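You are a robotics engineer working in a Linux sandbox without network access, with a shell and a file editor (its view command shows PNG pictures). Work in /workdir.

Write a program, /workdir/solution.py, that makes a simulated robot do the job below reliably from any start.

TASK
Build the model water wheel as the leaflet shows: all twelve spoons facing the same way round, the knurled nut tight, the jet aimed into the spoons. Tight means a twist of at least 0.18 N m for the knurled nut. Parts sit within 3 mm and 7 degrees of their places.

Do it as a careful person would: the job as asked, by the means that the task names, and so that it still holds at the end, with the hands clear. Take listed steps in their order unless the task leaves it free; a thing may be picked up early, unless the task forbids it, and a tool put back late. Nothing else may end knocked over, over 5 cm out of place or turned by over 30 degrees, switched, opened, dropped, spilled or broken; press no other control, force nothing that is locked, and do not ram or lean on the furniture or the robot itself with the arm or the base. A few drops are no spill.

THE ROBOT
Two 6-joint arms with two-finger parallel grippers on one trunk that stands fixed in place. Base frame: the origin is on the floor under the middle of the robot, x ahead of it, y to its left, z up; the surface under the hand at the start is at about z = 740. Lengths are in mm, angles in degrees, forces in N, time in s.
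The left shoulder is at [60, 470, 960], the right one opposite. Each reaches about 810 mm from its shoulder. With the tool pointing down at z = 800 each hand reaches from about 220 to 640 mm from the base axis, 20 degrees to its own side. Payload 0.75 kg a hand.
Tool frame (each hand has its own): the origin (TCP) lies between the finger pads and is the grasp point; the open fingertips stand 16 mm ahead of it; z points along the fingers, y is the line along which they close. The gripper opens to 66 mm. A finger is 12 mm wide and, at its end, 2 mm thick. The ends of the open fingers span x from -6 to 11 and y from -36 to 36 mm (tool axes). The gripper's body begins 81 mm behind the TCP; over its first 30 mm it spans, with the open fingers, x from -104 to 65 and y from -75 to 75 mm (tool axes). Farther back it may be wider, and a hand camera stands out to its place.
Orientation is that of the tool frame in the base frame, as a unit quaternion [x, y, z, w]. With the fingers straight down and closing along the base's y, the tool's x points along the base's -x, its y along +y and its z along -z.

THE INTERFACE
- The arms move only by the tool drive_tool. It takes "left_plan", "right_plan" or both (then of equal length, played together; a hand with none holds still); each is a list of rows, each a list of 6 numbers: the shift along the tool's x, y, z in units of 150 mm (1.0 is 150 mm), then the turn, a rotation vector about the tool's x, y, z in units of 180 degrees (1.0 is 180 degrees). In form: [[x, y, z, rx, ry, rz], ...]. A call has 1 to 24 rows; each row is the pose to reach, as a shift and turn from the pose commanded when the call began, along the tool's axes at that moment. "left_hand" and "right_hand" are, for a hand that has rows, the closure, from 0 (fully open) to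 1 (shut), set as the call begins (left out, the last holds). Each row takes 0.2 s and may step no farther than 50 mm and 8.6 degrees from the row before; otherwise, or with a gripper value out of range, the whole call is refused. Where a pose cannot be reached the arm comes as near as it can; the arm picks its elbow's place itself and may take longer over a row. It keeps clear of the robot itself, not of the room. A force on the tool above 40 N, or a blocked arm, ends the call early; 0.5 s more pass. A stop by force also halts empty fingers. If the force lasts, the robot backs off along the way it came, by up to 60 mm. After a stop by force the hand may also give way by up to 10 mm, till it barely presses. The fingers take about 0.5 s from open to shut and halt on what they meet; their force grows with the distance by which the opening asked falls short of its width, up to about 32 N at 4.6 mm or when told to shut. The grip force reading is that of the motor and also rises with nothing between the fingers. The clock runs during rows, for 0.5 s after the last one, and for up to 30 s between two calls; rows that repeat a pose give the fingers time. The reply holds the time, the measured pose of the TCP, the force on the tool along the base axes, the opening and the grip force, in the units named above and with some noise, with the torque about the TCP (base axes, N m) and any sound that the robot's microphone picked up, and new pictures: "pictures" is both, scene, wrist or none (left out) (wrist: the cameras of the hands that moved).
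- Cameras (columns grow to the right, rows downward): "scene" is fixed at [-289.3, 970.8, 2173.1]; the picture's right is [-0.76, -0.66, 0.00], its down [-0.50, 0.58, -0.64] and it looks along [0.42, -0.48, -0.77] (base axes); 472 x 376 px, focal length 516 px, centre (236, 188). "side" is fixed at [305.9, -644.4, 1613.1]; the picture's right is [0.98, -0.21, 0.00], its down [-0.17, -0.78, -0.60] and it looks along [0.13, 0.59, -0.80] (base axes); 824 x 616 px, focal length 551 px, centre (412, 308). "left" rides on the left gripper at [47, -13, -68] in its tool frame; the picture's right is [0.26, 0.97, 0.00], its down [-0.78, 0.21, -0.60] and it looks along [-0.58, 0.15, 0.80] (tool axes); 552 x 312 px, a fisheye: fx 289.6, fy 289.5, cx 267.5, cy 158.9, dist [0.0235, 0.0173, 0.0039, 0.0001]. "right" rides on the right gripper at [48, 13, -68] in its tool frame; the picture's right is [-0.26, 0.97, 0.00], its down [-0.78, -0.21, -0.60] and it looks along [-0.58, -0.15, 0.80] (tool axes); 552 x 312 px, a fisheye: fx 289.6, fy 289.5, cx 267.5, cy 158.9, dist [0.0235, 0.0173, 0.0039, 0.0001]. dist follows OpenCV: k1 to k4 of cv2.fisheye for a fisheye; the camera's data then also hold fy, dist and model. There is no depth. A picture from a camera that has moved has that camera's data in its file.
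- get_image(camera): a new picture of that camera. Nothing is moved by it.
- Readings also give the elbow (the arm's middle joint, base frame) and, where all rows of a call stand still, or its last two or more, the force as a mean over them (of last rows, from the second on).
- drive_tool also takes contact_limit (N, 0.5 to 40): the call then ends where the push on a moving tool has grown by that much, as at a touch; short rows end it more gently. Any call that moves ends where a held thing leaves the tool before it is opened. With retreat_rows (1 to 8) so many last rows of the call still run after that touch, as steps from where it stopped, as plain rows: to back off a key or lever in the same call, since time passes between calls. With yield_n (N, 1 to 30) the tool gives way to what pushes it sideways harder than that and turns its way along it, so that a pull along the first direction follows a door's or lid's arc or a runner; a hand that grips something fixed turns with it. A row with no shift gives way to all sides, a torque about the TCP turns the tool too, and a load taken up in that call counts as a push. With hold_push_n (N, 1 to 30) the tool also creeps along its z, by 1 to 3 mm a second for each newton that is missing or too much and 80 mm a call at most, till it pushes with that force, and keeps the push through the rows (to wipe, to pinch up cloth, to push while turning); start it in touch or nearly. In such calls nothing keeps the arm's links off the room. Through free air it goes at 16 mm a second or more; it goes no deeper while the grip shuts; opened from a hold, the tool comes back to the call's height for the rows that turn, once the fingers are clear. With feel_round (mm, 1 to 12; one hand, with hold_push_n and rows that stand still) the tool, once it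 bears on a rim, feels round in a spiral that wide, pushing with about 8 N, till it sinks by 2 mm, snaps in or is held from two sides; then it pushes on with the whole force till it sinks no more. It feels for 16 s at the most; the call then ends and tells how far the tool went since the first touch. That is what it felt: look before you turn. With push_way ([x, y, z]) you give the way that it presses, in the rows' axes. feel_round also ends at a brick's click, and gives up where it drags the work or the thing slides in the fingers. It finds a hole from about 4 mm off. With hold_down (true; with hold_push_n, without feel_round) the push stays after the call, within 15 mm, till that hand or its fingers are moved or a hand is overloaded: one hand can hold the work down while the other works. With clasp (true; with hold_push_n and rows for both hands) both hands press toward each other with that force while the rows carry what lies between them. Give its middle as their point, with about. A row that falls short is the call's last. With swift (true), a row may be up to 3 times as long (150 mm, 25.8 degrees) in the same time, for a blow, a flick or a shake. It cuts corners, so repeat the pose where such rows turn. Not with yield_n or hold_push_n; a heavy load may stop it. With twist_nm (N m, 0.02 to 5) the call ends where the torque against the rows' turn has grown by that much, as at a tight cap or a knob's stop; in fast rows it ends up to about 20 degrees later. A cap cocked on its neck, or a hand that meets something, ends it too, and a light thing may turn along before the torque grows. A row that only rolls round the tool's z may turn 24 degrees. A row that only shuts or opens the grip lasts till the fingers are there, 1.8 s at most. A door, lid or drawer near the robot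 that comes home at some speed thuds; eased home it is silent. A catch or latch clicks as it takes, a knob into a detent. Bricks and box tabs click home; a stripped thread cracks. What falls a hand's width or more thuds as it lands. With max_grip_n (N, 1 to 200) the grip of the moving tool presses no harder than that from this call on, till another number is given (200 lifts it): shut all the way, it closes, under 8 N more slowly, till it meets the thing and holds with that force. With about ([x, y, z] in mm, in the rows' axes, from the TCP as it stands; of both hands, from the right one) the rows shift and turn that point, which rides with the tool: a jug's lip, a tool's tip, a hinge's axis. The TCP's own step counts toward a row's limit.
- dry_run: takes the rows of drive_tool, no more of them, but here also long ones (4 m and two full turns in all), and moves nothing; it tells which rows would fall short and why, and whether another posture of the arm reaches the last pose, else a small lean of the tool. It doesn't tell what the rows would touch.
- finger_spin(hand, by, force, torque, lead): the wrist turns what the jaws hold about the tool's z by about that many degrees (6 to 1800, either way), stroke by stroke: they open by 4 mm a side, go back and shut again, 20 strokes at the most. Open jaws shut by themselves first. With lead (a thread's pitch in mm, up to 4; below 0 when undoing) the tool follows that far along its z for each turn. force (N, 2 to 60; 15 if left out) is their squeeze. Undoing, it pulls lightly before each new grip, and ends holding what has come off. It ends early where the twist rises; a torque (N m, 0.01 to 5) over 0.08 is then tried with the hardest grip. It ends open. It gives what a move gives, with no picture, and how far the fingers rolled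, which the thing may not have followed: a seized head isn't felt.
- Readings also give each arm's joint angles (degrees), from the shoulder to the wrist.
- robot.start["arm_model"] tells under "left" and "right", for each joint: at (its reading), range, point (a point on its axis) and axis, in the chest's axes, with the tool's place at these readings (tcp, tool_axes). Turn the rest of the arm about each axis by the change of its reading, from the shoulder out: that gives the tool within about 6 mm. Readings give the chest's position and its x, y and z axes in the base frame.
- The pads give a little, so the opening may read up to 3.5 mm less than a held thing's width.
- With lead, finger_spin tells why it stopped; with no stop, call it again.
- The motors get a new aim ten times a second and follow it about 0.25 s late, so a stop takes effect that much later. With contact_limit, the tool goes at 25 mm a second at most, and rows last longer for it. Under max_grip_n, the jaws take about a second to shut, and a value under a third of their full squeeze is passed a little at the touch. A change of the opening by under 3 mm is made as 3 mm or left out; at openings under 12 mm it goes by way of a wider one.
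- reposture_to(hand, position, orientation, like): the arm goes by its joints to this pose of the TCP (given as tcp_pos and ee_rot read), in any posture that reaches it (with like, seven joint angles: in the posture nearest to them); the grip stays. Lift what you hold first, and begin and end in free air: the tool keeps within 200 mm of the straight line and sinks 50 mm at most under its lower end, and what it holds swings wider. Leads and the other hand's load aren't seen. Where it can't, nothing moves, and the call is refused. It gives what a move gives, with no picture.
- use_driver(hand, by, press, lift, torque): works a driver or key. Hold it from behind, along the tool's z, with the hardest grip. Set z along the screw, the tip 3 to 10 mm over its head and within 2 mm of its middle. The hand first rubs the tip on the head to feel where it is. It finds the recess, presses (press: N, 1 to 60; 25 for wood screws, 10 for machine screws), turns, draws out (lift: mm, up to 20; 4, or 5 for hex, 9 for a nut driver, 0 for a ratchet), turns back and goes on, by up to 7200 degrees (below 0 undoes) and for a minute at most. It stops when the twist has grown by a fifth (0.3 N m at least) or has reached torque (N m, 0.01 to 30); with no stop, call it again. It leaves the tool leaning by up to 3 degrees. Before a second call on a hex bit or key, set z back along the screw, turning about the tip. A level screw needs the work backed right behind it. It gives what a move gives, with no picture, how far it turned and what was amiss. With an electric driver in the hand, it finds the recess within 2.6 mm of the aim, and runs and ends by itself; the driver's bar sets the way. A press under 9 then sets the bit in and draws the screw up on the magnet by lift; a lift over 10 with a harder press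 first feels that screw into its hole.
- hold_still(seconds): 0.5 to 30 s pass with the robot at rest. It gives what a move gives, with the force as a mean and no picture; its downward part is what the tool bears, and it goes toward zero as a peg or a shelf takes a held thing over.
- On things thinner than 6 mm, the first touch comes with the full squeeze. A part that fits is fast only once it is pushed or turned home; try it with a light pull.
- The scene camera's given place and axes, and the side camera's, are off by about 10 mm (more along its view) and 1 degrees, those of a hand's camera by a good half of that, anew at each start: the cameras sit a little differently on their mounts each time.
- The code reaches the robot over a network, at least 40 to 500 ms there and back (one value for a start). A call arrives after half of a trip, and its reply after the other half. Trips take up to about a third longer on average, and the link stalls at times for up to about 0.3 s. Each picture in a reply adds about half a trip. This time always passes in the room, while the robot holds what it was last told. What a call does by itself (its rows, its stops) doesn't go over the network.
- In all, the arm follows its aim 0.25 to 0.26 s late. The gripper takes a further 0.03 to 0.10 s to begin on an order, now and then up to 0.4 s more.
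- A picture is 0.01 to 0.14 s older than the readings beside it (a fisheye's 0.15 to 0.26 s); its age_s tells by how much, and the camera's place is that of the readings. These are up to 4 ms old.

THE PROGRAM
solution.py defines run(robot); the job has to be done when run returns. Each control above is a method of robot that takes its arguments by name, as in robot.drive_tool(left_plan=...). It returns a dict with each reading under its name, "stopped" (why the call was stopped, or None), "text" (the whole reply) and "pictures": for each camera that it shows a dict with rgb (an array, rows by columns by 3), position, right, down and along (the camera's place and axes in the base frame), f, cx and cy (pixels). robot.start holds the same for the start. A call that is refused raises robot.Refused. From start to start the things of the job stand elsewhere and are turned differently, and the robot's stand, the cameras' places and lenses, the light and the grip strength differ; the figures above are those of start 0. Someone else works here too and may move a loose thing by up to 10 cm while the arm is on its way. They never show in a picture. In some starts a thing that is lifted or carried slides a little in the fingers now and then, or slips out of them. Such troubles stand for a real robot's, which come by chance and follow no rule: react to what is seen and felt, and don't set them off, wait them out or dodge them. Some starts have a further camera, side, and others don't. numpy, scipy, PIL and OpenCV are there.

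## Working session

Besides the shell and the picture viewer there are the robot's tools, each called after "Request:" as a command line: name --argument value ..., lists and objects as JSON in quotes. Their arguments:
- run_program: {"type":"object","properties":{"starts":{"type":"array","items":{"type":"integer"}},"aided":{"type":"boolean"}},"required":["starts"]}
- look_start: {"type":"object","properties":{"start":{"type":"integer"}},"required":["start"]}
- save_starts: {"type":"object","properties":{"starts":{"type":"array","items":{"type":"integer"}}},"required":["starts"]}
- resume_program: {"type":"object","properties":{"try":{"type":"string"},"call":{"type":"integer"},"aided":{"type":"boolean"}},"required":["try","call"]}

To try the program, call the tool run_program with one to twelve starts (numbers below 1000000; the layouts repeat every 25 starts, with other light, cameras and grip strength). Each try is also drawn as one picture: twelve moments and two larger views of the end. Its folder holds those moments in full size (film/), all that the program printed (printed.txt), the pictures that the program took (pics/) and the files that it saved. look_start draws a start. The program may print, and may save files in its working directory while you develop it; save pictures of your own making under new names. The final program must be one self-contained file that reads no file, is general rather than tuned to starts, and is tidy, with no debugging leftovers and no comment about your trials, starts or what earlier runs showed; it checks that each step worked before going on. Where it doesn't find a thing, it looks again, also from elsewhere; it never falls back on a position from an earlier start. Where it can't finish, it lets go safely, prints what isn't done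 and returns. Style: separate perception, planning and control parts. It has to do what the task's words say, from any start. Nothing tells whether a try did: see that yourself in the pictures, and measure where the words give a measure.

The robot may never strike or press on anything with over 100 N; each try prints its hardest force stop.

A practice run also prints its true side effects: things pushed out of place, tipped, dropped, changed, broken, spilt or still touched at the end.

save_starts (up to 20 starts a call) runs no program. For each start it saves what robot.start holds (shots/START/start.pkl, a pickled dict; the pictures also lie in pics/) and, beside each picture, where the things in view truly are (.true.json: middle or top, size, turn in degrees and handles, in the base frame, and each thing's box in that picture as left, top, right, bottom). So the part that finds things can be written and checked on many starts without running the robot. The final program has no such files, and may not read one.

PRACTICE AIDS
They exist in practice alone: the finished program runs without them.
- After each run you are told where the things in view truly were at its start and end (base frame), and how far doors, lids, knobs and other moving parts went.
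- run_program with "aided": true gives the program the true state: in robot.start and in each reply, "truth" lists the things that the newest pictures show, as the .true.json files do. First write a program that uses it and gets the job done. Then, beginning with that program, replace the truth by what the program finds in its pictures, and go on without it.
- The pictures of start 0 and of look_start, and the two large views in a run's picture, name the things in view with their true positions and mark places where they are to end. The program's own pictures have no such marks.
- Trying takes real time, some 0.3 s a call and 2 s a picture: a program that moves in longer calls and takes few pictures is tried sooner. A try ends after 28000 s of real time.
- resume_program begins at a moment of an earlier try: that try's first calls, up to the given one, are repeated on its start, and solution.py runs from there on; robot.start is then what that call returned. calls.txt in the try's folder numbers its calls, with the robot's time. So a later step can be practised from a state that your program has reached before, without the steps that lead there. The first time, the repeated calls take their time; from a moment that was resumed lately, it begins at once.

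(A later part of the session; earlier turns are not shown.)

```bash
cd /workdir; cat src/64_plan.py src/70_arm.py
```

```text
# ----------------------------------------------------------------------------------------------------------------
# Planning: which hand takes a part how, and passes it on where
# ----------------------------------------------------------------------------------------------------------------

OTHER = {LEFT: RIGHT, RIGHT: LEFT}
STAND_OFF, LIFT, HOVER = 30.0, 30.0, 14.0
PASS_COST, SHORTLIST = 4.0, 24
LEAST_ROOM = 1.8

# Where hands may meet: the cost, x and y from the axle, and the height over the table.
MEETING_PLACES = ((0, -90, 170, 90), (0.3, -90, 170, 130), (0.6, -130, 110, 130), (1, -120, -150, 130), (1.5, -130, 0, 170))
ALL_TURNS = np.array([nudge(np.r_[0, 0, 0, turn])
                      for turn in Rotation.random(1500, np.random.default_rng(0)).as_rotvec(degrees=True)])

# A hand and its grip; meeting is the pose at which it gets the part from the other hand.
Hold = namedtuple('Hold', 'side grip meeting')
Way = namedtuple('Way', 'cost holds')
Stroke = namedtuple('Stroke', 'cost side grip headings')


def backed(tool, times=1):
    return tool @ shift(0, 0, -times * STAND_OFF)


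def reach_costs(calibration, *poses):
    """The cost of postures; each of the sets of poses has to be within reach."""
    joints = [calibration.rough_joints(some) for some in poses]
    room = np.min([joint_room(some) for some in joints], 0)
    elbow, twist = np.nan_to_num(joints[0][..., 2]), np.nan_to_num(joints[0][..., 3])
    costs = 3 * np.exp(-np.maximum(room, 0) / 7) + 2 * np.exp((LEAST_JOINTS[2] - elbow) / 25) + (twist / 90) ** 2
    return np.where(room > 2, costs, np.inf)


def squeeze_costs(room, least=LEAST_ROOM):
    return np.where(room > least, 4 * np.exp((least - np.maximum(room, least)) / 1.5), np.inf)


@cache
def swept_points(width, gap):
    return np.r_[approach_points(gap), finger_points(width)].astype(np.float32)


def grip_points(grips):
    """For each grip, the points (in the part's frame) that the hand takes up as it comes and shuts."""
    return np.array([apply(grip.pose, swept_points(grip.width, grip.gap)) for grip in grips], np.float32)


def shortlist(costs, count=SHORTLIST):
    return [k for k in np.argsort(costs)[:count] if np.isfinite(costs[k])]


def cheapest(ways):
    return sorted(ways, key=lambda way: way.cost)


def pair_costs(grip, others):
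    """How hard it is for two hands to have a part at once, the one by this grip and the other by each of those."""
    costs = np.full(len(others), np.inf)
    apart = [k for k, other in enumerate(others) if angle_between(grip.pose[:3, 2], other.pose[:3, 2]) > 55]
    if apart:
        hand = hand_things(grip.pose, grip.gap) + hand_things(grip.pose, grip.width)[1:]
        costs[apart] = squeeze_costs(distances_to(hand, grip_points([others[k] for k in apart])).min(1), 2.0)
    return costs


def joined(heads, tails):
    """For each way of one hold, the best of the tails to which it can pass the part."""
    found = []
    for side in OTHER:
        own = [way for way in heads if way.holds[0].side == side]
        fitting = [way for way in tails if way.holds[0].side != side][:SHORTLIST]
        if own and fitting:
            costs = np.array([tail.cost + pair_costs(tail.holds[0].grip, [way.holds[0].grip for way in own]) for tail in fitting])
            found += [Way(way.cost + PASS_COST + costs[best, k], way.holds + fitting[best].holds)
                      for k, (way, best) in enumerate(zip(own, costs.argmin(0))) if np.isfinite(costs[best, k])]
    return cheapest(found)


class Planner:
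    """Finds the ways by which parts get from where they are into their seats."""

    def __init__(self, scene, calibrations):
        self.scene, self.calibrations = scene, calibrations

    def room_costs(self, poses, grips, things, least=LEAST_ROOM):
        """For the hand with each grip on the part at each pose. It may come close to what is under it."""
        if not len(grips):
            return np.zeros(0)
        return squeeze_costs(self.scene.room(apply_each(poses, grip_points(grips)) + 1.3 * UP, things).min(1), least)

    def pick_costs(self, side, part, grips, least=LEAST_ROOM):
        tools = part.pose @ np.array([grip.pose for grip in grips])
        costs = reach_costs(self.calibrations[side], tools, backed(tools), shift(0, 0, LIFT) @ tools)
        costs += [grip.cost for grip in grips] + 2 * (1 + tools[:, 2, 2])
        costs[tools[:, 2, 2] > -0.4] = np.inf
        some = np.flatnonzero(np.isfinite(costs))
        costs[some] += self.room_costs(part.pose, [grips[k] for k in some], self.scene.without(part), least)
        return costs

    def picks(self, part, sides=tuple(OTHER)):
        """The ways of one hold by which a part can be taken from where it lies; with less room only if need be."""
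        grips = grips_of(part.shape)
        for extra, least in ((0, LEAST_ROOM), (10, 0.3)):
            ways = [Way(cost + extra, (Hold(side, grip, None),)) for side in sides
                    for grip, cost in zip(grips, self.pick_costs(side, part, grips, least)) if np.isfinite(cost)]
            if ways:
                return cheapest(ways)
        return []

    def in_turn(self, parts):
        """Those of some loose parts that can be taken, the easiest first, and those last on which another lies."""
        costs = []
        for part in parts:
            above = apply(part.pose, part.shape.outline) + np.multiply.outer([4, 9, 16, 25], UP)[:, None]
            covered = distances_to([other for other in parts if other is not part], above).min() < 0.5
            costs.append(min([way.cost for way in self.picks(part)], default=np.inf) + 20 * covered)
        return [parts[k] for k in shortlist(costs)]

    def goal_costs(self, side, shape, grips, goals):
        """For each goal and grip, the cost of the arm's postures while it seats the part."""
        tools = goals[:, None] @ np.array([grip.pose for grip in grips])
        hovering = shift(0, 0, seat_of(shape).entry + HOVER) @ tools
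        costs = reach_costs(self.calibrations[side], tools, hovering, backed(tools))
        costs[tools[..., 2, 2] > -0.45] = np.inf
        if shape is SPOON:
            costs += [root_cost(grip) for grip in grips]
        return costs + np.maximum(0, 12 - self.scene.off_leaflet(apply_each(tools, PALM.outline[::6])).min(-1))

    def seated(self, ways, shape, goals, things, least=LEAST_ROOM):
        """Those of some ways of one hold that can end in the seat, with that added to their costs."""
        found = []
        for side in OTHER:
            own = [way for way in ways if way.holds[0].side == side]
            if own:
                costs = self.goal_costs(side, shape, [way.holds[0].grip for way in own], goals)
                best, costs = costs.argmin(0), costs.min(0)
                some = np.flatnonzero(np.isfinite(costs))
                costs[some] += self.room_costs(goals[best[some]], [own[k].holds[0].grip for k in some], things, least)
                found += [Way(way.cost + cost, way.holds) for way, cost in zip(own, costs) if np.isfinite(cost)]
        return cheapest(found)

    def meeting(self, shape, grips, things):
        """The cost of the best pose of a part at which the hands can have it by these grips (by side), and the pose."""
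        stand = self.scene.all(STAND)[0]
        middle = np.mean([apply(grip.pose, PINCH) for grip in grips.values()], 0)
        points = np.concatenate([apply(grip.pose, hand_points(grip.gap)) for grip in grips.values()] + [shape.outline])
        best = (np.inf, None)
        for extra, x, y, height in MEETING_PLACES:
            if extra < best[0] - 1:
                place = shift(max(stand.place[0] + x, 340), stand.place[1] + y, TABLE + height)
                poses = place @ ALL_TURNS @ shift(-middle)
                costs = extra + sum(reach_costs(self.calibrations[side], poses @ grip.pose, poses @ backed(grip.pose, 2))
                                    for side, grip in grips.items())
                some = np.array(shortlist(costs, 16), int)
                for k in some[self.scene.room(apply_each(poses[some], points), things).min(1) > ROUTE_ROOM][:1]:
                    best = min(best, (costs[k], poses[k]), key=lambda item: item[0])
        return best

    def met(self, way, shape, things):
        """The way with a place for each of its passes."""
        cost, holds = way.cost, way.holds[:1]
        for giver, taker in zip(way.holds, way.holds[1:]):
            extra, pose = self.meeting(shape, {giver.side: giver.grip, taker.side: taker.grip}, things)
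            cost, holds = cost + 0.5 * extra, holds + (taker._replace(meeting=pose),)
        return Way(cost, holds)

    def way(self, shape, firsts, goals, things, least=LEAST_ROOM):
        """The best way from one of the first holds to one of the goals, with up to two passes; or None."""
        found, tails = self.seated(firsts, shape, goals, things, least)[:1], None
        spare = [Way(grip.cost, (Hold(side, grip, None),)) for side in OTHER for grip in grips_of(shape)]
        for passes in (1, 2):
            if not firsts or found and found[0].cost < firsts[0].cost + passes * (PASS_COST + 2):
                break
            tails = self.seated(spare, shape, goals, things) if tails is None else joined(spare, tails)
            met = (self.met(way, shape, things) for way in joined(firsts, tails)[:SHORTLIST])
            found = cheapest(found + list(itertools.islice((way for way in met if np.isfinite(way.cost)), 3)))
        return found[0] if found else None

    def way_from_table(self, part, goals, sides=tuple(OTHER)):
        """The way for a loose part. Seated parts of its shape are left out, so that their places can be goals."""
        things = self.scene.without(part, *self.scene.seated(part.shape))
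        return self.way(part.shape, self.picks(part, sides), goals, things)

    def way_from_hand(self, side, shape, grip, goals):
        return self.way(shape, [Way(0.0, (Hold(side, grip, None),))], goals, self.scene.things, least=-1.0)

    def stroke(self, side, grips, frame, things, most):
        """The grip, and the headings from first to last, of a long clockwise turn of a frame about its z; or None."""
        step, calibration = 5, self.calibrations[side]
        headings = np.arange(720, 0, -step)
        turns = frame @ np.array([rz(angle) for angle in headings[:360 // step]])
        found = []
        for grip in grips:
            joints = calibration.rough_joints(turns @ grip.pose)
            costs = reach_costs(calibration, turns @ grip.pose, turns @ backed(grip.pose))
            free = (joint_room(joints) > 6) & (abs(joints - np.roll(joints, 1, 0)).max(1) < 3 * step)
            free[free] = self.scene.room(apply_each(turns[free] @ grip.pose, hand_points(grip.gap)), things).min(1) > 9
            costs[~free] = np.inf
            for count in range(7, most // step + 2, 6):
                means = np.lib.stride_tricks.sliding_window_view(np.tile(costs, 2), count).mean(1)[:len(turns)]
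                first = means.argmin()
                found.append(Stroke(means[first] + grip.cost - count * step / 30, side, grip, headings[first:first + count]))
        return min((stroke for stroke in found if np.isfinite(stroke.cost)), key=lambda stroke: stroke.cost, default=None)

    def wheel_turn(self, hold, slots, free):
        """By how many slots the wheel should be turned (anticlockwise), for a hold to get at its free slots."""
        costs = self.goal_costs(hold.side, SPOON, [hold.grip], slots)[:, 0]
        handy = costs < costs.min() + 1.2
        if handy[free].any():
            return 0
        return max(range(-SLOTS // 2, SLOTS // 2), key=lambda count: (handy & np.roll(free, count)).sum() - abs(count) / 9)

    def steadying(self, side):
        """The spoon of the wheel, and the grip on it, by which a hand best keeps the wheel from turning; or None."""
        grips = pinches(shift(32, 0, 0) @ rx(180), STEM_WIDTH, (-45, -55), (1.0,))
        found = []
        for spoon in self.scene.seated(SPOON):
            tools = spoon.pose @ np.array([grip.pose for grip in grips])
            costs = (reach_costs(self.calibrations[side], tools, backed(tools))
                     + self.room_costs(spoon.pose, grips, self.scene.without(spoon))
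                     + np.linalg.norm(spoon.centre - SHOULDERS[side]) / 30)
            found += [(cost, spoon, grip) for cost, grip in zip(costs, grips) if np.isfinite(cost)]
        return min(found, key=lambda item: item[0])[1:] if found else None

    def tightenings(self, nut):
        """For each hand that can turn the nut while the other holds the wheel: its stroke, the spoon and its grip."""
        found = []
        for side in OTHER:
            steadying = self.steadying(OTHER[side])
            if steadying:
                spoon, grip = steadying
                stroke = self.stroke(side, NUT_GRIPS, shift(nut.place), hand_things(spoon.pose @ grip.pose, grip.gap), 120)
                found += [(stroke, spoon, grip)] if stroke else []
        return sorted(found, key=lambda item: item[0].cost)

    def resting_pose(self, side, load, points):
        """A pose of the tool at which its load lies low on a free, flat spot; or None. The points are those of both."""
        disc = np.concatenate([np.c_[circle(share * (load.shape.radius + 20)), np.zeros(24)] for share in (0, 0.4, 0.7, 1)])
        spots = np.mgrid[250:620:20, -560:560:20, TABLE:TABLE + MAT + 1:MAT].reshape(3, -1).T
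        room = self.scene.room(spots[:, None] + disc + 6 * UP, self.scene.things)
        spots = spots[(abs(room - 6) < 2).all(1)]
        turns = ALL_TURNS[ALL_TURNS[:, 2, 2] < -0.4] @ shift(-load.centre)
        lows = apply_each(turns, points)[..., 2].min(1)
        handy = SHOULDERS[side] + [380, 100 * INWARD[side], 0]
        for spot in sorted(spots, key=lambda point: np.linalg.norm((point - handy)[:2]))[:40]:
            poses = np.array([shift(spot - low * UP) for low in lows]) @ turns
            for k in shortlist(reach_costs(self.calibrations[side], poses, backed(poses)) - lows / 2, 8):
                if self.scene.room(apply(poses[k], points) + 4 * UP, self.scene.things).min() > 2:
                    return poses[k]
        return None
# ----------------------------------------------------------------------------------------------------------------
# Control
# ----------------------------------------------------------------------------------------------------------------

ROW_UNITS = np.array([150.0, 150.0, 150.0, 180.0, 180.0, 180.0])
MOST_ROWS = 24


class Arm:
    """Leads one arm, with allowance for the sag and the friction of its joints.

    mate is the other arm. load is what the hand holds, in the tool's frame, and grip is the grip by which it does.
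    """

    def __init__(self, robot, side):
        self.robot, self.side = robot, side
        self.read(robot.start)
        picture = robot.start['pictures'][side]
        camera = shift(picture['position'])
        camera[:3, :3] = Rotation.from_matrix(np.c_[picture['right'], picture['down'], picture['along']]).as_matrix()
        self.calibration = Calibration(side, inverse(self.reading) @ camera)
        self.command, self.sure = self.reading, False
        self.trims = np.zeros((2, 6))
        self.closure = 0.0
        self.mate = self.load = self.grip = None

    def read(self, reply):
        self.reading = shift(reply[self.side + '_tcp_pos'])
        self.reading[:3, :3] = Rotation.from_quat(reply[self.side + '_ee_rot']).as_matrix()
        self.joints = solve_joints(self.side, self.reading)
        self.gap = reply[self.side + '_finger_gap']
        self.force = np.array(reply[self.side + '_contact_force'])
        self.torque = np.array(reply[self.side + '_ft_torque'])

    def ask(self, control, **arguments):
        try:
            reply = control(**arguments)
        except self.robot.Refused as refusal:
            raise Trouble(f'the robot refused a move of the {self.side} arm: {refusal}') from refusal
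        self.read(reply)
        self.mate.read(reply)
        return reply

    @property
    def pose(self):
        return self.calibration.tool(self.joints)

    def twist_about(self, point):
        """The torque (N m) on the hand about the upright axis through a point."""
        return (self.torque + cross(self.pose[:3, 3] - point, self.force) / 1000)[2]

    def points(self):
        """Points of the hand and of what it holds, in the tool's frame."""
        points = hand_points(self.gap)
        return points if self.load is None else np.r_[points, apply(self.load.pose, self.load.shape.outline)]

    def held(self):
        return [] if self.load is None else [Thing(self.load.shape, self.pose @ self.load.pose)]

    def things(self):
        """The arm and what it holds, as things to keep clear of."""
        frames = self.calibration.frames(self.joints)
        return hand_things(frames[-1], self.gap) + [Thing(ARM_LINK, frames[3] @ shift(0, 0, -FOREARM))] + self.held()

    def band(self, joints):
        return np.array(sag_and_friction(self.side, joints, 0.0 if self.load is None else self.load.shape.mass)) + self.trims

    def rebase(self):
        """Commands the pose at which the arm stands, so that the command is known. Only in free air."""
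        joints = self.joints - self.band(self.joints)[0]
        pose, sign = tool_pose(self.side, joints), INWARD[self.side]
        like = np.insert(joints * [sign, 1, 1, sign, 1, sign], 2, 0.0)
        self.ask(self.robot.reposture_to, hand=self.side, position=pose[:3, 3].tolist(), like=like.tolist(),
                 orientation=Rotation.from_matrix(pose[:3, :3]).as_quat().tolist())
        self.command, self.sure = pose, True

    def play(self, poses, **options):
        """Commands poses, one to a row, with more rows between those that are too far apart."""
        rows, before = [], self.command
        for pose in poses:
            step = step_between(before, pose)
            rows += poses_between(before, pose, int(max(np.linalg.norm(step[:3]) / 47, np.linalg.norm(step[3:]) / 8.3)) + 1)
            before = pose
        *firsts, last = np.array_split(rows, -(-len(rows) // MOST_ROWS))
        for part in firsts:
            self.call(part)
        return self.call(last, **options)

    def call(self, rows, **options):
        plan = [(step_between(self.command, row) / ROW_UNITS).tolist() for row in rows]
        reply = self.ask(self.robot.drive_tool, **{self.side + '_plan': plan, self.side + '_hand': self.closure}, **options)
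        self.command = rows[-1]
        if reply['stopped']:
            self.command, self.sure = self.reading, False
            raise Trouble(f'the {self.side} arm was stopped: {reply["stopped"]}')
        return reply

    def follow(self, aims, free=True, picture=False):
        """Leads the joints through aims, one to a row, and lets them come to rest. It learns from free moves."""
        commands, before, push = [], self.joints, np.zeros(6)
        for aim in aims:
            push = np.clip(push + (aim - before) / 0.02, -1, 1)
            sag, friction = self.band(aim)
            commands.append(aim - sag + push * friction)
            before = aim
        commands += [commands[-1]] * 2 + [aims[-1] - sag]
        reply = self.play([tool_pose(self.side, joints) for joints in commands], pictures='wrist' if picture else 'none')
        if free:
            miss = np.clip(self.joints - aims[-1], -0.3, 0.3) * (abs(push) == 1)
            self.trims += 0.12 * np.array([miss, -miss * push])
        return self.view_of(reply) if picture else None

    def go_by(self, route, picture=False):
        """Goes through free air, straight in the joints from one end of a leg to the next."""
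        aims, before = [], self.joints
        for joints in route:
            length = travel(before, joints)
            if length > 1 or joints is route[-1]:
                turn = np.linalg.norm(step_between(tool_pose(self.side, before), tool_pose(self.side, joints))[3:])
                count = int(max(length / 34, turn / 7, abs(joints - before).max() / 7.5)) + 2
                shares = np.interp(np.arange(1, count + 1), [0, 1, count - 1, count], [0, 0.5, count - 1.5, count - 1]) / (count - 1)
                aims += list(before + np.outer(shares, joints - before))
                before = joints
        return self.follow(aims, picture=picture)

    def go_along(self, poses, free=True, picture=False):
        """Leads the tool through poses, one to a row."""
        aims = np.array([self.calibration.joints(pose) for pose in poses])
        if joint_room(aims).min() < -2:
            raise Trouble(f'the {self.side} arm cannot reach that')
        return self.follow([self.joints + 0.02 * np.clip((aims[0] - self.joints) / 0.02, -1, 1), *aims], free, picture)

    def go_straight(self, pose, pace=8.0, free=True, picture=False):
        """Goes to a pose in a straight line, by so many mm a row."""
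        step = step_between(self.pose, pose)
        count = int(max(np.linalg.norm(step[:3]), 3 * np.linalg.norm(step[3:])) / pace) + 1
        return self.go_along(poses_between(self.pose, pose, count), free, picture)

    def set_gap(self, gap, **options):
        self.closure = float(np.clip(1 - gap / FULL_GAP, 0, 1))
        self.call([self.command] * 2, **options)

    def view_of(self, reply):
        view = View(reply['pictures'][self.side], self.calibration, self.joints, self.gap)
        view.blinds = self.held() + self.mate.things()
        return view

    def look(self):
        self.ask(self.robot.hold_still, seconds=0.5)
        return self.view_of(self.robot.get_image(camera=self.side))
```

```bash
cd /workdir; cat src/75_crew.py src/80_job.py
```

```text
# ----------------------------------------------------------------------------------------------------------------
# Control: what the two arms do with parts
# ----------------------------------------------------------------------------------------------------------------

EMPTY_GAP = 2.5
GENTLE_SQUEEZE, FULL_SQUEEZE = 10, 200


class Crew:
    """Both arms, and what they know of the scene."""

    def __init__(self, robot):
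        self.arms = {side: Arm(robot, side) for side in OTHER}
        for side, arm in self.arms.items():
            arm.mate = self.arms[OTHER[side]]
        self.scene = Scene()
        self.planner = Planner(self.scene, {side: arm.calibration for side, arm in self.arms.items()})

    def obstacles(self, arm):
        return self.scene.things + arm.mate.things()

    def move(self, arm, pose, picture=False):
        """Goes to a pose through free air."""
        if not arm.sure:
            arm.rebase()
        goal = arm.calibration.joints(pose)
        route = plan_route(self.scene, arm, goal, self.obstacles(arm)) if joint_room(goal) > -1 else None
        if route is None:
            raise Trouble(f'the {arm.side} arm finds no free way')
        return arm.go_by(route, picture)

    def park(self, arm):
        pose = shift(330, -450 * INWARD[arm.side], 980) @ pointing(0, 0, 0)
        if np.linalg.norm((arm.pose - pose)[:3, 3]) > 30:
            self.move(arm, pose)

    def survey(self, arm):
        self.park(arm.mate)
        return [self.move(arm, pose, picture=True) for pose in survey_poses(arm.calibration)]

    def inspect(self, arm, point, count, height=150):
        """Views of a point from different sides."""
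        if arm.load is None and arm.gap < FULL_GAP - 3:
            arm.set_gap(FULL_GAP)
        poses = viewpoints(self.scene, arm, point, height, count, self.obstacles(arm))
        if not poses:
            raise Trouble(f'the {arm.side} arm finds no place to look from')
        return [self.move(arm, pose, picture=True) for pose in poses]

    def check_base(self, base, views, laden=False):
        """Moves the stand or the hub to where the views have it."""
        found = refit_base(views, base, self.scene, laden)
        if min(found.merit, merit(views[-1:], found, self.scene.without(base), 2) + 0.1) < least_merit(base.shape):
            raise Astray(base, f'the {base.shape.name} is not where it was')
        self.scene.move(base, found.pose)

    def check_part(self, part, views):
        """Moves a loose part to where the views have it."""
        found = refit_loose(views, part, self.scene)
        if min(found.merit, merit(views[-1:], found, self.scene.without(part), 2) + 0.2) < FAIR_MERIT:
            raise Astray(part, f'the {part.shape.name} is not where it was')
        part.pose = found.pose

    def check_load(self, arm, view):
        """Sees how a part lies in the hand. Returns whether that is still as its grip has it."""
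        shape = arm.load.shape
        if arm.gap < EMPTY_GAP:
            raise Trouble(f'the {shape.name} is not in the hand')
        found = refit_held(view, shape, arm.grip, self.obstacles(arm))
        arm.load.merit = found.merit
        if found.merit < POOR_MERIT:
            raise Trouble(f'the {shape.name} cannot be made out in the hand')
        arm.load.pose = inverse(view.tool) @ found.pose
        distance, angle = deviation(shape, arm.load.pose, inverse(arm.grip.pose))
        if distance < 3 and angle < 7:
            return True
        width = arm.grip.width if abs(arm.gap - arm.grip.width) < 5 else round(arm.gap)
        arm.grip = Grip(inverse(arm.load.pose), width, opening_for(width), 0.0)
        return False

    def reach(self, arm, goal):
        """Brings the open fingers from their stand-off to a pose."""
        arm.go_straight(backed(goal, 0.3))
        arm.go_straight(goal, pace=3)
        for _ in range(2):
            if np.linalg.norm(step_between(arm.pose, goal)[:3]) > 0.9:
                arm.go_straight(goal, free=False)
        if np.linalg.norm(step_between(arm.pose, goal)[:3]) > 4:
            raise Trouble(f'something is in the way of the {arm.side} hand')

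    def shut(self, arm, grip, squeeze=FULL_SQUEEZE):
        arm.set_gap(0, max_grip_n=squeeze)
        if arm.gap < max(EMPTY_GAP, grip.width - 10):
            raise Trouble(f'the {arm.side} hand did not get hold')

    def grasp(self, arm, part, grip):
        self.reach(arm, part.pose @ grip.pose)
        self.shut(arm, grip)
        arm.load, arm.grip = Thing(part.shape, inverse(grip.pose)), grip

    def release(self, arm, gap, picture=False):
        arm.set_gap(gap, max_grip_n=FULL_SQUEEZE)
        arm.load = arm.grip = None
        return arm.go_straight(backed(arm.pose), pace=5, picture=picture)

    def withdraw(self, arm):
        """Takes an empty hand back from what it is close to."""
        if arm.load is None and self.scene.room(apply(arm.pose, arm.points()), self.obstacles(arm)).min() < ROUTE_ROOM:
            self.release(arm, opening_for(arm.gap) if arm.closure == 1 else arm.gap)

    def take(self, arm, part, grip, views):
        """Takes up a loose part, of which there are some views."""
        arm.set_gap(grip.gap)
        self.check_part(part, views + [self.move(arm, backed(part.pose @ grip.pose), picture=True)])
        if np.linalg.norm(step_between(arm.pose, backed(part.pose @ grip.pose)) / [1, 1, 1, 2, 2, 2]) > 8:
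            raise Trouble(f'the {part.shape.name} lies otherwise than it seemed')
        self.grasp(arm, part, grip)
        self.scene.things.remove(part)
        self.check_load(arm, arm.go_straight(shift(0, 0, LIFT) @ arm.pose, pace=5, picture=True))

    def pass_over(self, giver, hold):
        """Hands the load to the other arm, and gets out of its way."""
        taker, shape = giver.mate, giver.load.shape
        taker.set_gap(hold.grip.gap)
        if not self.check_load(giver, self.move(giver, hold.meeting @ inverse(giver.load.pose), picture=True)):
            raise Trouble(f'the {shape.name} has slid in the hand')
        part = giver.held()[0]
        view = self.move(taker, backed(part.pose @ hold.grip.pose), picture=True)
        view.blinds = hand_things(giver.pose, giver.gap)
        part = refit([view], part, PASSING_SD, ())
        if part.merit < POOR_MERIT:
            raise Trouble(f'the {taker.side} hand cannot make out the {shape.name}')
        self.grasp(taker, part, hold.grip)
        self.release(giver, giver.grip.gap)
        self.park(giver)
        self.check_load(taker, taker.look())

    def lower(self, arm, goal, entry):
        """Lowers the load from just over its entry to a pose, circling where it catches. Returns if it got there."""
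        def tool(height, x=0.0, y=0.0):
            return shift(x, y, height) @ goal @ inverse(arm.load.pose)

        def above(height):
            return (arm.pose @ arm.load.pose - goal)[2, 3] > height

        arm.go_straight(tool(entry + 2), pace=2)
        for height in np.linspace(entry - 4, -2, int(entry / 9) + 2):
            arm.go_straight(tool(height), pace=2, free=False)
            least = max(height + 2.5, 1.8)
            for radius in (0.8, 1.5, 2.2):
                if above(least):
                    arm.go_along([tool(height, *point) for point in circle(radius, 12)] + [tool(height)], free=False)
            if above(least):
                return False
        return True

    def seat(self, arm, base, place, views):
        """Puts the load down into a place on the base, of which there are some views, and keeps hold of it."""
        shape, entry = arm.load.shape, seat_of(arm.load.shape).entry

        def tool(height):
            return shift(0, 0, height) @ base.pose @ place @ inverse(arm.load.pose)

        for height, go in ((HOVER, partial(self.move, arm)), (5, partial(arm.go_straight, pace=3))):
            views = views + [go(tool(entry + height), picture=True)]
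            if not self.check_load(arm, views[-1]):
                raise Trouble(f'the {shape.name} has slid in the hand')
            self.check_base(base, views)
        try:
            if not self.lower(arm, base.pose @ place, entry):
                raise Trouble(f'the {shape.name} does not go into its place')
        except Trouble:
            rise = (tool(entry + HOVER) - arm.pose)[2, 3]
            arm.go_straight(shift(0, 0, rise) @ arm.pose, pace=4, free=False)
            raise

    def put_down(self, arm):
        """Lays the load on a free spot, and leaves it to the scene."""
        pose = self.planner.resting_pose(arm.side, arm.load, arm.points())
        if pose is None:
            raise Trouble(f'there is no room to put the {arm.load.shape.name} down')
        self.move(arm, shift(0, 0, 40) @ pose)
        for height in range(32, -9, -4):
            arm.go_straight(shift(0, 0, height) @ pose, pace=2, free=False)
            if (arm.pose - pose)[2, 3] > height + 3:
                break
        part = arm.held()[0]
        self.release(arm, arm.grip.gap)
        self.scene.things.append(part)

    def turn_wheel(self, hub, angle):
        """Turns the wheel by its sleeve, anticlockwise by an angle or by as much of it as one stroke allows."""
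        strokes = [self.planner.stroke(side, SLEEVE_GRIPS, hub.pose, self.scene.things[:3], abs(angle)) for side in OTHER]
        if not any(strokes):
            raise Trouble('no hand can turn the wheel')
        stroke = min(filter(None, strokes), key=lambda item: item.cost)
        arm, headings = self.arms[stroke.side], stroke.headings[::-1 if angle > 0 else 1]
        self.park(arm.mate)
        before = hub.pose
        self.check_base(hub, self.inspect(arm, hub.centre, 2), laden=True)
        frame = shift(hub.place) @ shift(-before[:3, 3]) @ before
        tools = [frame @ rz(turn) @ stroke.grip.pose for turn in headings]
        arm.set_gap(stroke.grip.gap)
        self.move(arm, backed(tools[0]))
        self.reach(arm, tools[0])
        self.shut(arm, stroke.grip, GENTLE_SQUEEZE)
        arm.go_along(tools[1:], free=False)
        self.scene.move(hub, hub.pose @ rz(headings[-1] - headings[0]))
        self.release(arm, stroke.grip.gap)
# ----------------------------------------------------------------------------------------------------------------
# The job
# ----------------------------------------------------------------------------------------------------------------

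ATTEMPTS = 10
TIGHT_TWIST, MOST_STROKES = 0.25, 30


class Job:
    """The steps of the leaflet. Each is checked, and tried again if it did not work."""

    def __init__(self, robot):
        self.crew = Crew(robot)
        self.arms, self.scene, self.planner = self.crew.arms, self.crew.scene, self.crew.planner
        self.missing = {}

    def steps(self):
        def fitting(shape):
            return f'fit the {shape.name}', partial(self.fit, shape, 1)

        spoons = [(f'fit spoon {count}', partial(self.fit, SPOON, count)) for count in range(1, SLOTS + 1)]
        return [('find the parts', self.find_parts), fitting(WASHER), fitting(HUB), *spoons,
                ('check the spoons', self.check_spoons), fitting(COVER), fitting(NUT), ('tighten the nut', self.tighten),
                fitting(PULLEY), fitting(NOZZLE), ('take the hands away', self.clear_hands)]

    def persist(self, name, step):
        """Returns whether the step was done in the end."""
        trouble = None
        for _ in range(ATTEMPTS):
            try:
                if trouble:
                    self.recover(trouble)
                step()
                return True
            except Trouble as error:
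                print(f'{name}: {error}')
                trouble = error
        return False

    def recover(self, trouble):
        """Frees the hands, and brings the scene up to date after some trouble."""
        for arm in self.arms.values():
            if arm.load is not None and arm.gap < EMPTY_GAP:
                self.missing[arm.load.shape] = np.r_[arm.held()[0].centre[:2], TABLE + 20]
                arm.load = arm.grip = None
        for arm in self.arms.values():
            self.crew.withdraw(arm)
        if isinstance(trouble, Astray):
            if trouble.thing.base is None and trouble.thing.shape is not STAND:
                self.missing[trouble.thing.shape] = trouble.thing.centre
                self.scene.things[:] = self.scene.without(trouble.thing)
            else:
                self.find_stand()
        for arm in self.arms.values():
            if arm.load is not None and arm.load.merit < POOR_MERIT:
                self.crew.put_down(arm)

    def free_arm(self, point):
        """The empty hand that is nearest to a point, with the other out of its way."""
        arm = min((arm for arm in self.arms.values() if arm.load is None),
                  key=lambda arm: np.linalg.norm(point - SHOULDERS[arm.side]))
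        self.crew.park(arm.mate)
        return arm

    def survey(self):
        for arm in self.arms.values():
            if arm.gap < FULL_GAP - 3:
                arm.set_gap(FULL_GAP)
        return self.crew.survey(self.arms[RIGHT]) + self.crew.survey(self.arms[LEFT])

    def find_parts(self):
        views = self.survey()
        self.scene.furnish(*read_surveys(views))
        for shape in LOOKS:
            self.scene.things += find(views, shape, self.scene, SLOTS if shape is SPOON else 1)

    def find_stand(self):
        stand = self.scene.all(STAND)[0]
        point = stand.place + 60 * UP
        views = self.crew.inspect(self.free_arm(point), point, 4, 240)
        self.scene.move(stand, find_landmark(views, STAND, stand.place[:2] + [[-260], [260]]).pose)

    def search(self, shape, views, bounds=None):
        """Adds a part of a shape to the scene, if the views show one on the table or on the stand."""
        for raised in (0, 25, 50):
            found = find(views, shape, self.scene, 1, bounds, raised)
            self.scene.things += found
            if found:
                return True
        return False

    def search_near(self, shape, point):
        arm, views = self.free_arm(point), []
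        for height, reach in ((180, 140), (270, 240)):
            views += self.crew.inspect(arm, point, 3, height)
            if self.search(shape, views, point[:2] + [[-reach], [reach]]):
                return

    def base_for(self, shape):
        return self.scene.all(seat_of(shape).base)[0]

    def free_places(self, shape):
        """For each pose of a shape's seat, whether no part is in it."""
        places = (self.base_for(shape).pose @ seat_of(shape).poses)[:, :3, 3]
        return np.array([all(np.linalg.norm(place - part.place) > 8 for part in self.scene.seated(shape)) for place in places])

    def choose(self, shape):
        """A loose part of a shape, and its way. It is looked for where it went missing, or else everywhere."""
        if shape in self.missing:
            self.search_near(shape, self.missing.pop(shape))
        if not self.scene.loose(shape) and not self.search(shape, self.survey()):
            raise Trouble(f'no {shape.name} is to be seen')
        for part in self.planner.in_turn(self.scene.loose(shape)):
            way = self.planner.way_from_table(part, self.base_for(shape).pose @ seat_of(shape).poses)
            if way:
                return part, way
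        part = self.scene.loose(shape)[0]
        self.crew.check_part(part, self.crew.inspect(self.free_arm(part.centre), part.centre, 3))
        raise Trouble(f'the hands cannot get at the {shape.name}')

    def fetch(self, shape):
        """Takes up a part. Returns the views of its base that were taken for it."""
        part, way = self.choose(shape)
        base, poses, last = self.base_for(shape), seat_of(shape).poses, way.holds[-1]
        turn = self.planner.wheel_turn(last, base.pose @ poses, self.free_places(shape)) if shape is SPOON else 0
        if turn:
            self.crew.turn_wheel(base, turn * 360 // SLOTS)
        base_views = []
        if turn or shape is not SPOON or not self.scene.seated(SPOON):
            base_views = self.look_at_base(self.arms[last.side], shape)
        for arm in (self.arms[way.holds[0].side], self.arms[way.holds[0].side].mate):
            self.crew.park(arm.mate)
            views = self.crew.inspect(arm, part.centre, 2)
            self.crew.check_part(part, views)
            way = self.planner.way_from_table(part, base.pose @ poses[self.free_places(shape)], [arm.side])
            if way:
                self.crew.take(arm, part, way.holds[0].grip, views)
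                return base_views
        raise Trouble(f'the hands cannot get at the {shape.name}')

    def look_at_base(self, arm, shape):
        base, seat = self.base_for(shape), seat_of(shape)
        self.crew.park(arm.mate)
        views = self.crew.inspect(arm, apply(base.pose, seat.poses[:, :3, 3].mean(0) + seat.entry / 2 * UP), 2)
        self.crew.check_base(base, views, laden=base.shape is HUB)
        return views

    def carrier(self):
        return next((arm for arm in self.arms.values() if arm.load is not None), None)

    def fit(self, shape, count):
        """Sees to it that so many parts of a shape are in their places."""
        while len(self.scene.seated(shape)) < count:
            if self.carrier():
                self.crew.check_load(self.carrier(), self.carrier().look())
            base_views = [] if self.carrier() else self.fetch(shape)
            base, places = self.base_for(shape), seat_of(shape).poses[self.free_places(shape)]
            for _ in range(3):
                arm = self.carrier()
                grip = arm.grip._replace(pose=inverse(arm.load.pose))
                way = self.planner.way_from_hand(arm.side, shape, grip, base.pose @ places)
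                if way is None:
                    self.crew.put_down(arm)
                    raise Trouble(f'the {shape.name} has to be taken anew')
                if len(way.holds) == 1:
                    break
                self.crew.pass_over(arm, way.holds[1])
            else:
                raise Trouble(f'the {shape.name} still lies wrongly in the hand')
            self.crew.park(arm.mate)
            place = places[self.planner.goal_costs(arm.side, shape, [grip], base.pose @ places).argmin()]
            self.crew.seat(arm, base, place, [view for view in base_views if view.calibration is arm.calibration])
            view = self.crew.release(arm, arm.grip.gap, picture=True)
            self.scene.things.append(Thing(shape, base.pose @ place, base))
            self.check_seated(arm, self.scene.things[-1], place, view)

    def check_seated(self, arm, part, place, view):
        """Checks that a part is in its place, from more sides if one view does not show it. If not, it is loose."""
        base = part.base
        if not sits([view], part, place, self.scene):
            views = self.crew.inspect(arm, part.centre, 2)
            self.crew.check_base(base, views, laden=base.shape is HUB)
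            if not sits(views, part, place, self.scene):
                part.base = None
                self.crew.check_part(part, views)
                raise Trouble(f'the {part.shape.name} is not in its place')

    def check_spoons(self):
        """Looks the wheel over; spoons that are not in their slots are fitted again."""
        self.fit(SPOON, SLOTS)
        hub = self.base_for(SPOON)
        views = self.crew.inspect(self.free_arm(hub.centre), hub.centre, 4, 190)
        self.crew.check_base(hub, views, laden=True)
        slots = seat_of(SPOON).poses
        for spoon in self.scene.seated(SPOON):
            if not sits(views, spoon, min(slots, key=lambda slot: deviation(SPOON, hub.pose @ slot, spoon.pose)), self.scene):
                spoon.base = None
        if len(self.scene.seated(SPOON)) < SLOTS:
            raise Trouble('a spoon is not in its slot')

    def tighten(self):
        """One hand holds the wheel by a spoon, and the other turns the nut till both feel the twist."""
        hub, nut = self.base_for(NUT), self.scene.seated(NUT)[0]
        plans = self.planner.tightenings(nut)
        if not plans:
            raise Trouble('the hands cannot both get at the wheel')
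        stroke, spoon, grip = plans[0]
        arm = self.arms[stroke.side]
        self.look_at_base(arm.mate, NUT)
        arm.mate.set_gap(grip.gap)
        self.crew.move(arm.mate, backed(spoon.pose @ grip.pose))
        self.crew.reach(arm.mate, spoon.pose @ grip.pose)
        self.crew.shut(arm.mate, grip)
        self.crew.check_base(hub, self.crew.inspect(arm, nut.place, 2, 130), laden=True)

        def tools():
            return [shift(nut.place) @ rz(turn) @ stroke.grip.pose for turn in stroke.headings]

        arm.set_gap(stroke.grip.gap)
        self.crew.move(arm, backed(tools()[0]))
        self.crew.reach(arm, tools()[0])
        squeeze, idle = GENTLE_SQUEEZE, 0
        for _ in range(MOST_STROKES):
            self.crew.shut(arm, stroke.grip, squeeze)
            tight = self.turn_nut(arm, tools(), nut.place)
            arm.set_gap(stroke.grip.gap)
            if tight:
                view = arm.go_straight(backed(arm.pose), pace=5, picture=True)
            else:
                view = arm.go_along(tools()[::-1], picture=True)
            gap = self.check_nut(nut, view, 0 if tight else PITCH * np.ptp(stroke.headings) / 360)
            if tight:
                break
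            idle += gap < 0.8
            squeeze = GENTLE_SQUEEZE + 3 * max(idle - 2, 0)
        self.crew.release(arm.mate, grip.gap)
        if not tight or gap > 2:
            raise Trouble('the nut is not tight on the cover')

    def turn_nut(self, arm, tools, centre):
        """Makes one stroke, a little at a time. Returns whether the nut was tight before its end."""
        for first in range(1, len(tools), 4):
            arm.go_along([shift(-0.7 * UP) @ tool for tool in tools[first:first + 4]], free=False)
            twists = arm.twist_about(centre), -arm.mate.twist_about(centre)
            if np.mean(twists) > TIGHT_TWIST and min(twists) > TIGHT_TWIST - 0.06:
                return True
        return False

    def check_nut(self, nut, view, sunk):
        """Sees where the nut is after it should have sunk by so much. Returns how far it is above the cover."""
        hub, lowest = nut.base, DRUM_TOP + COVER_TOP + NUT_HEIGHT / 2
        nut.pose = hub.pose @ shift(0, 0, max(apply(inverse(hub.pose), nut.place)[2] - sunk, lowest))
        laden, others = self.scene.laden(hub), self.scene.without(hub, *self.scene.borne_by(hub))
        self.scene.move(hub, align([view], laden, np.array([1, 1, 0.1, 0.05, 0.05, 1]), NARROW, others).pose)
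        nut.pose = refit([view], nut, np.array([0.3, 0.3, 1.5, 0.3, 0.3, 0.3]), self.scene.things).pose
        return apply(inverse(hub.pose), nut.place)[2] - lowest

    def clear_hands(self):
        for arm in self.arms.values():
            if arm.load is not None:
                self.crew.put_down(arm)
        for arm in self.arms.values():
            self.crew.park(arm)


def run(robot):
    job = Job(robot)
    steps = job.steps()
    for index, (name, step) in enumerate(steps):
        if not job.persist(name, step):
            print('Not done:', ', '.join(name for name, _ in steps[index:-1]))
            job.persist(*steps[-1])
            return
    print('The water wheel is built.')
```

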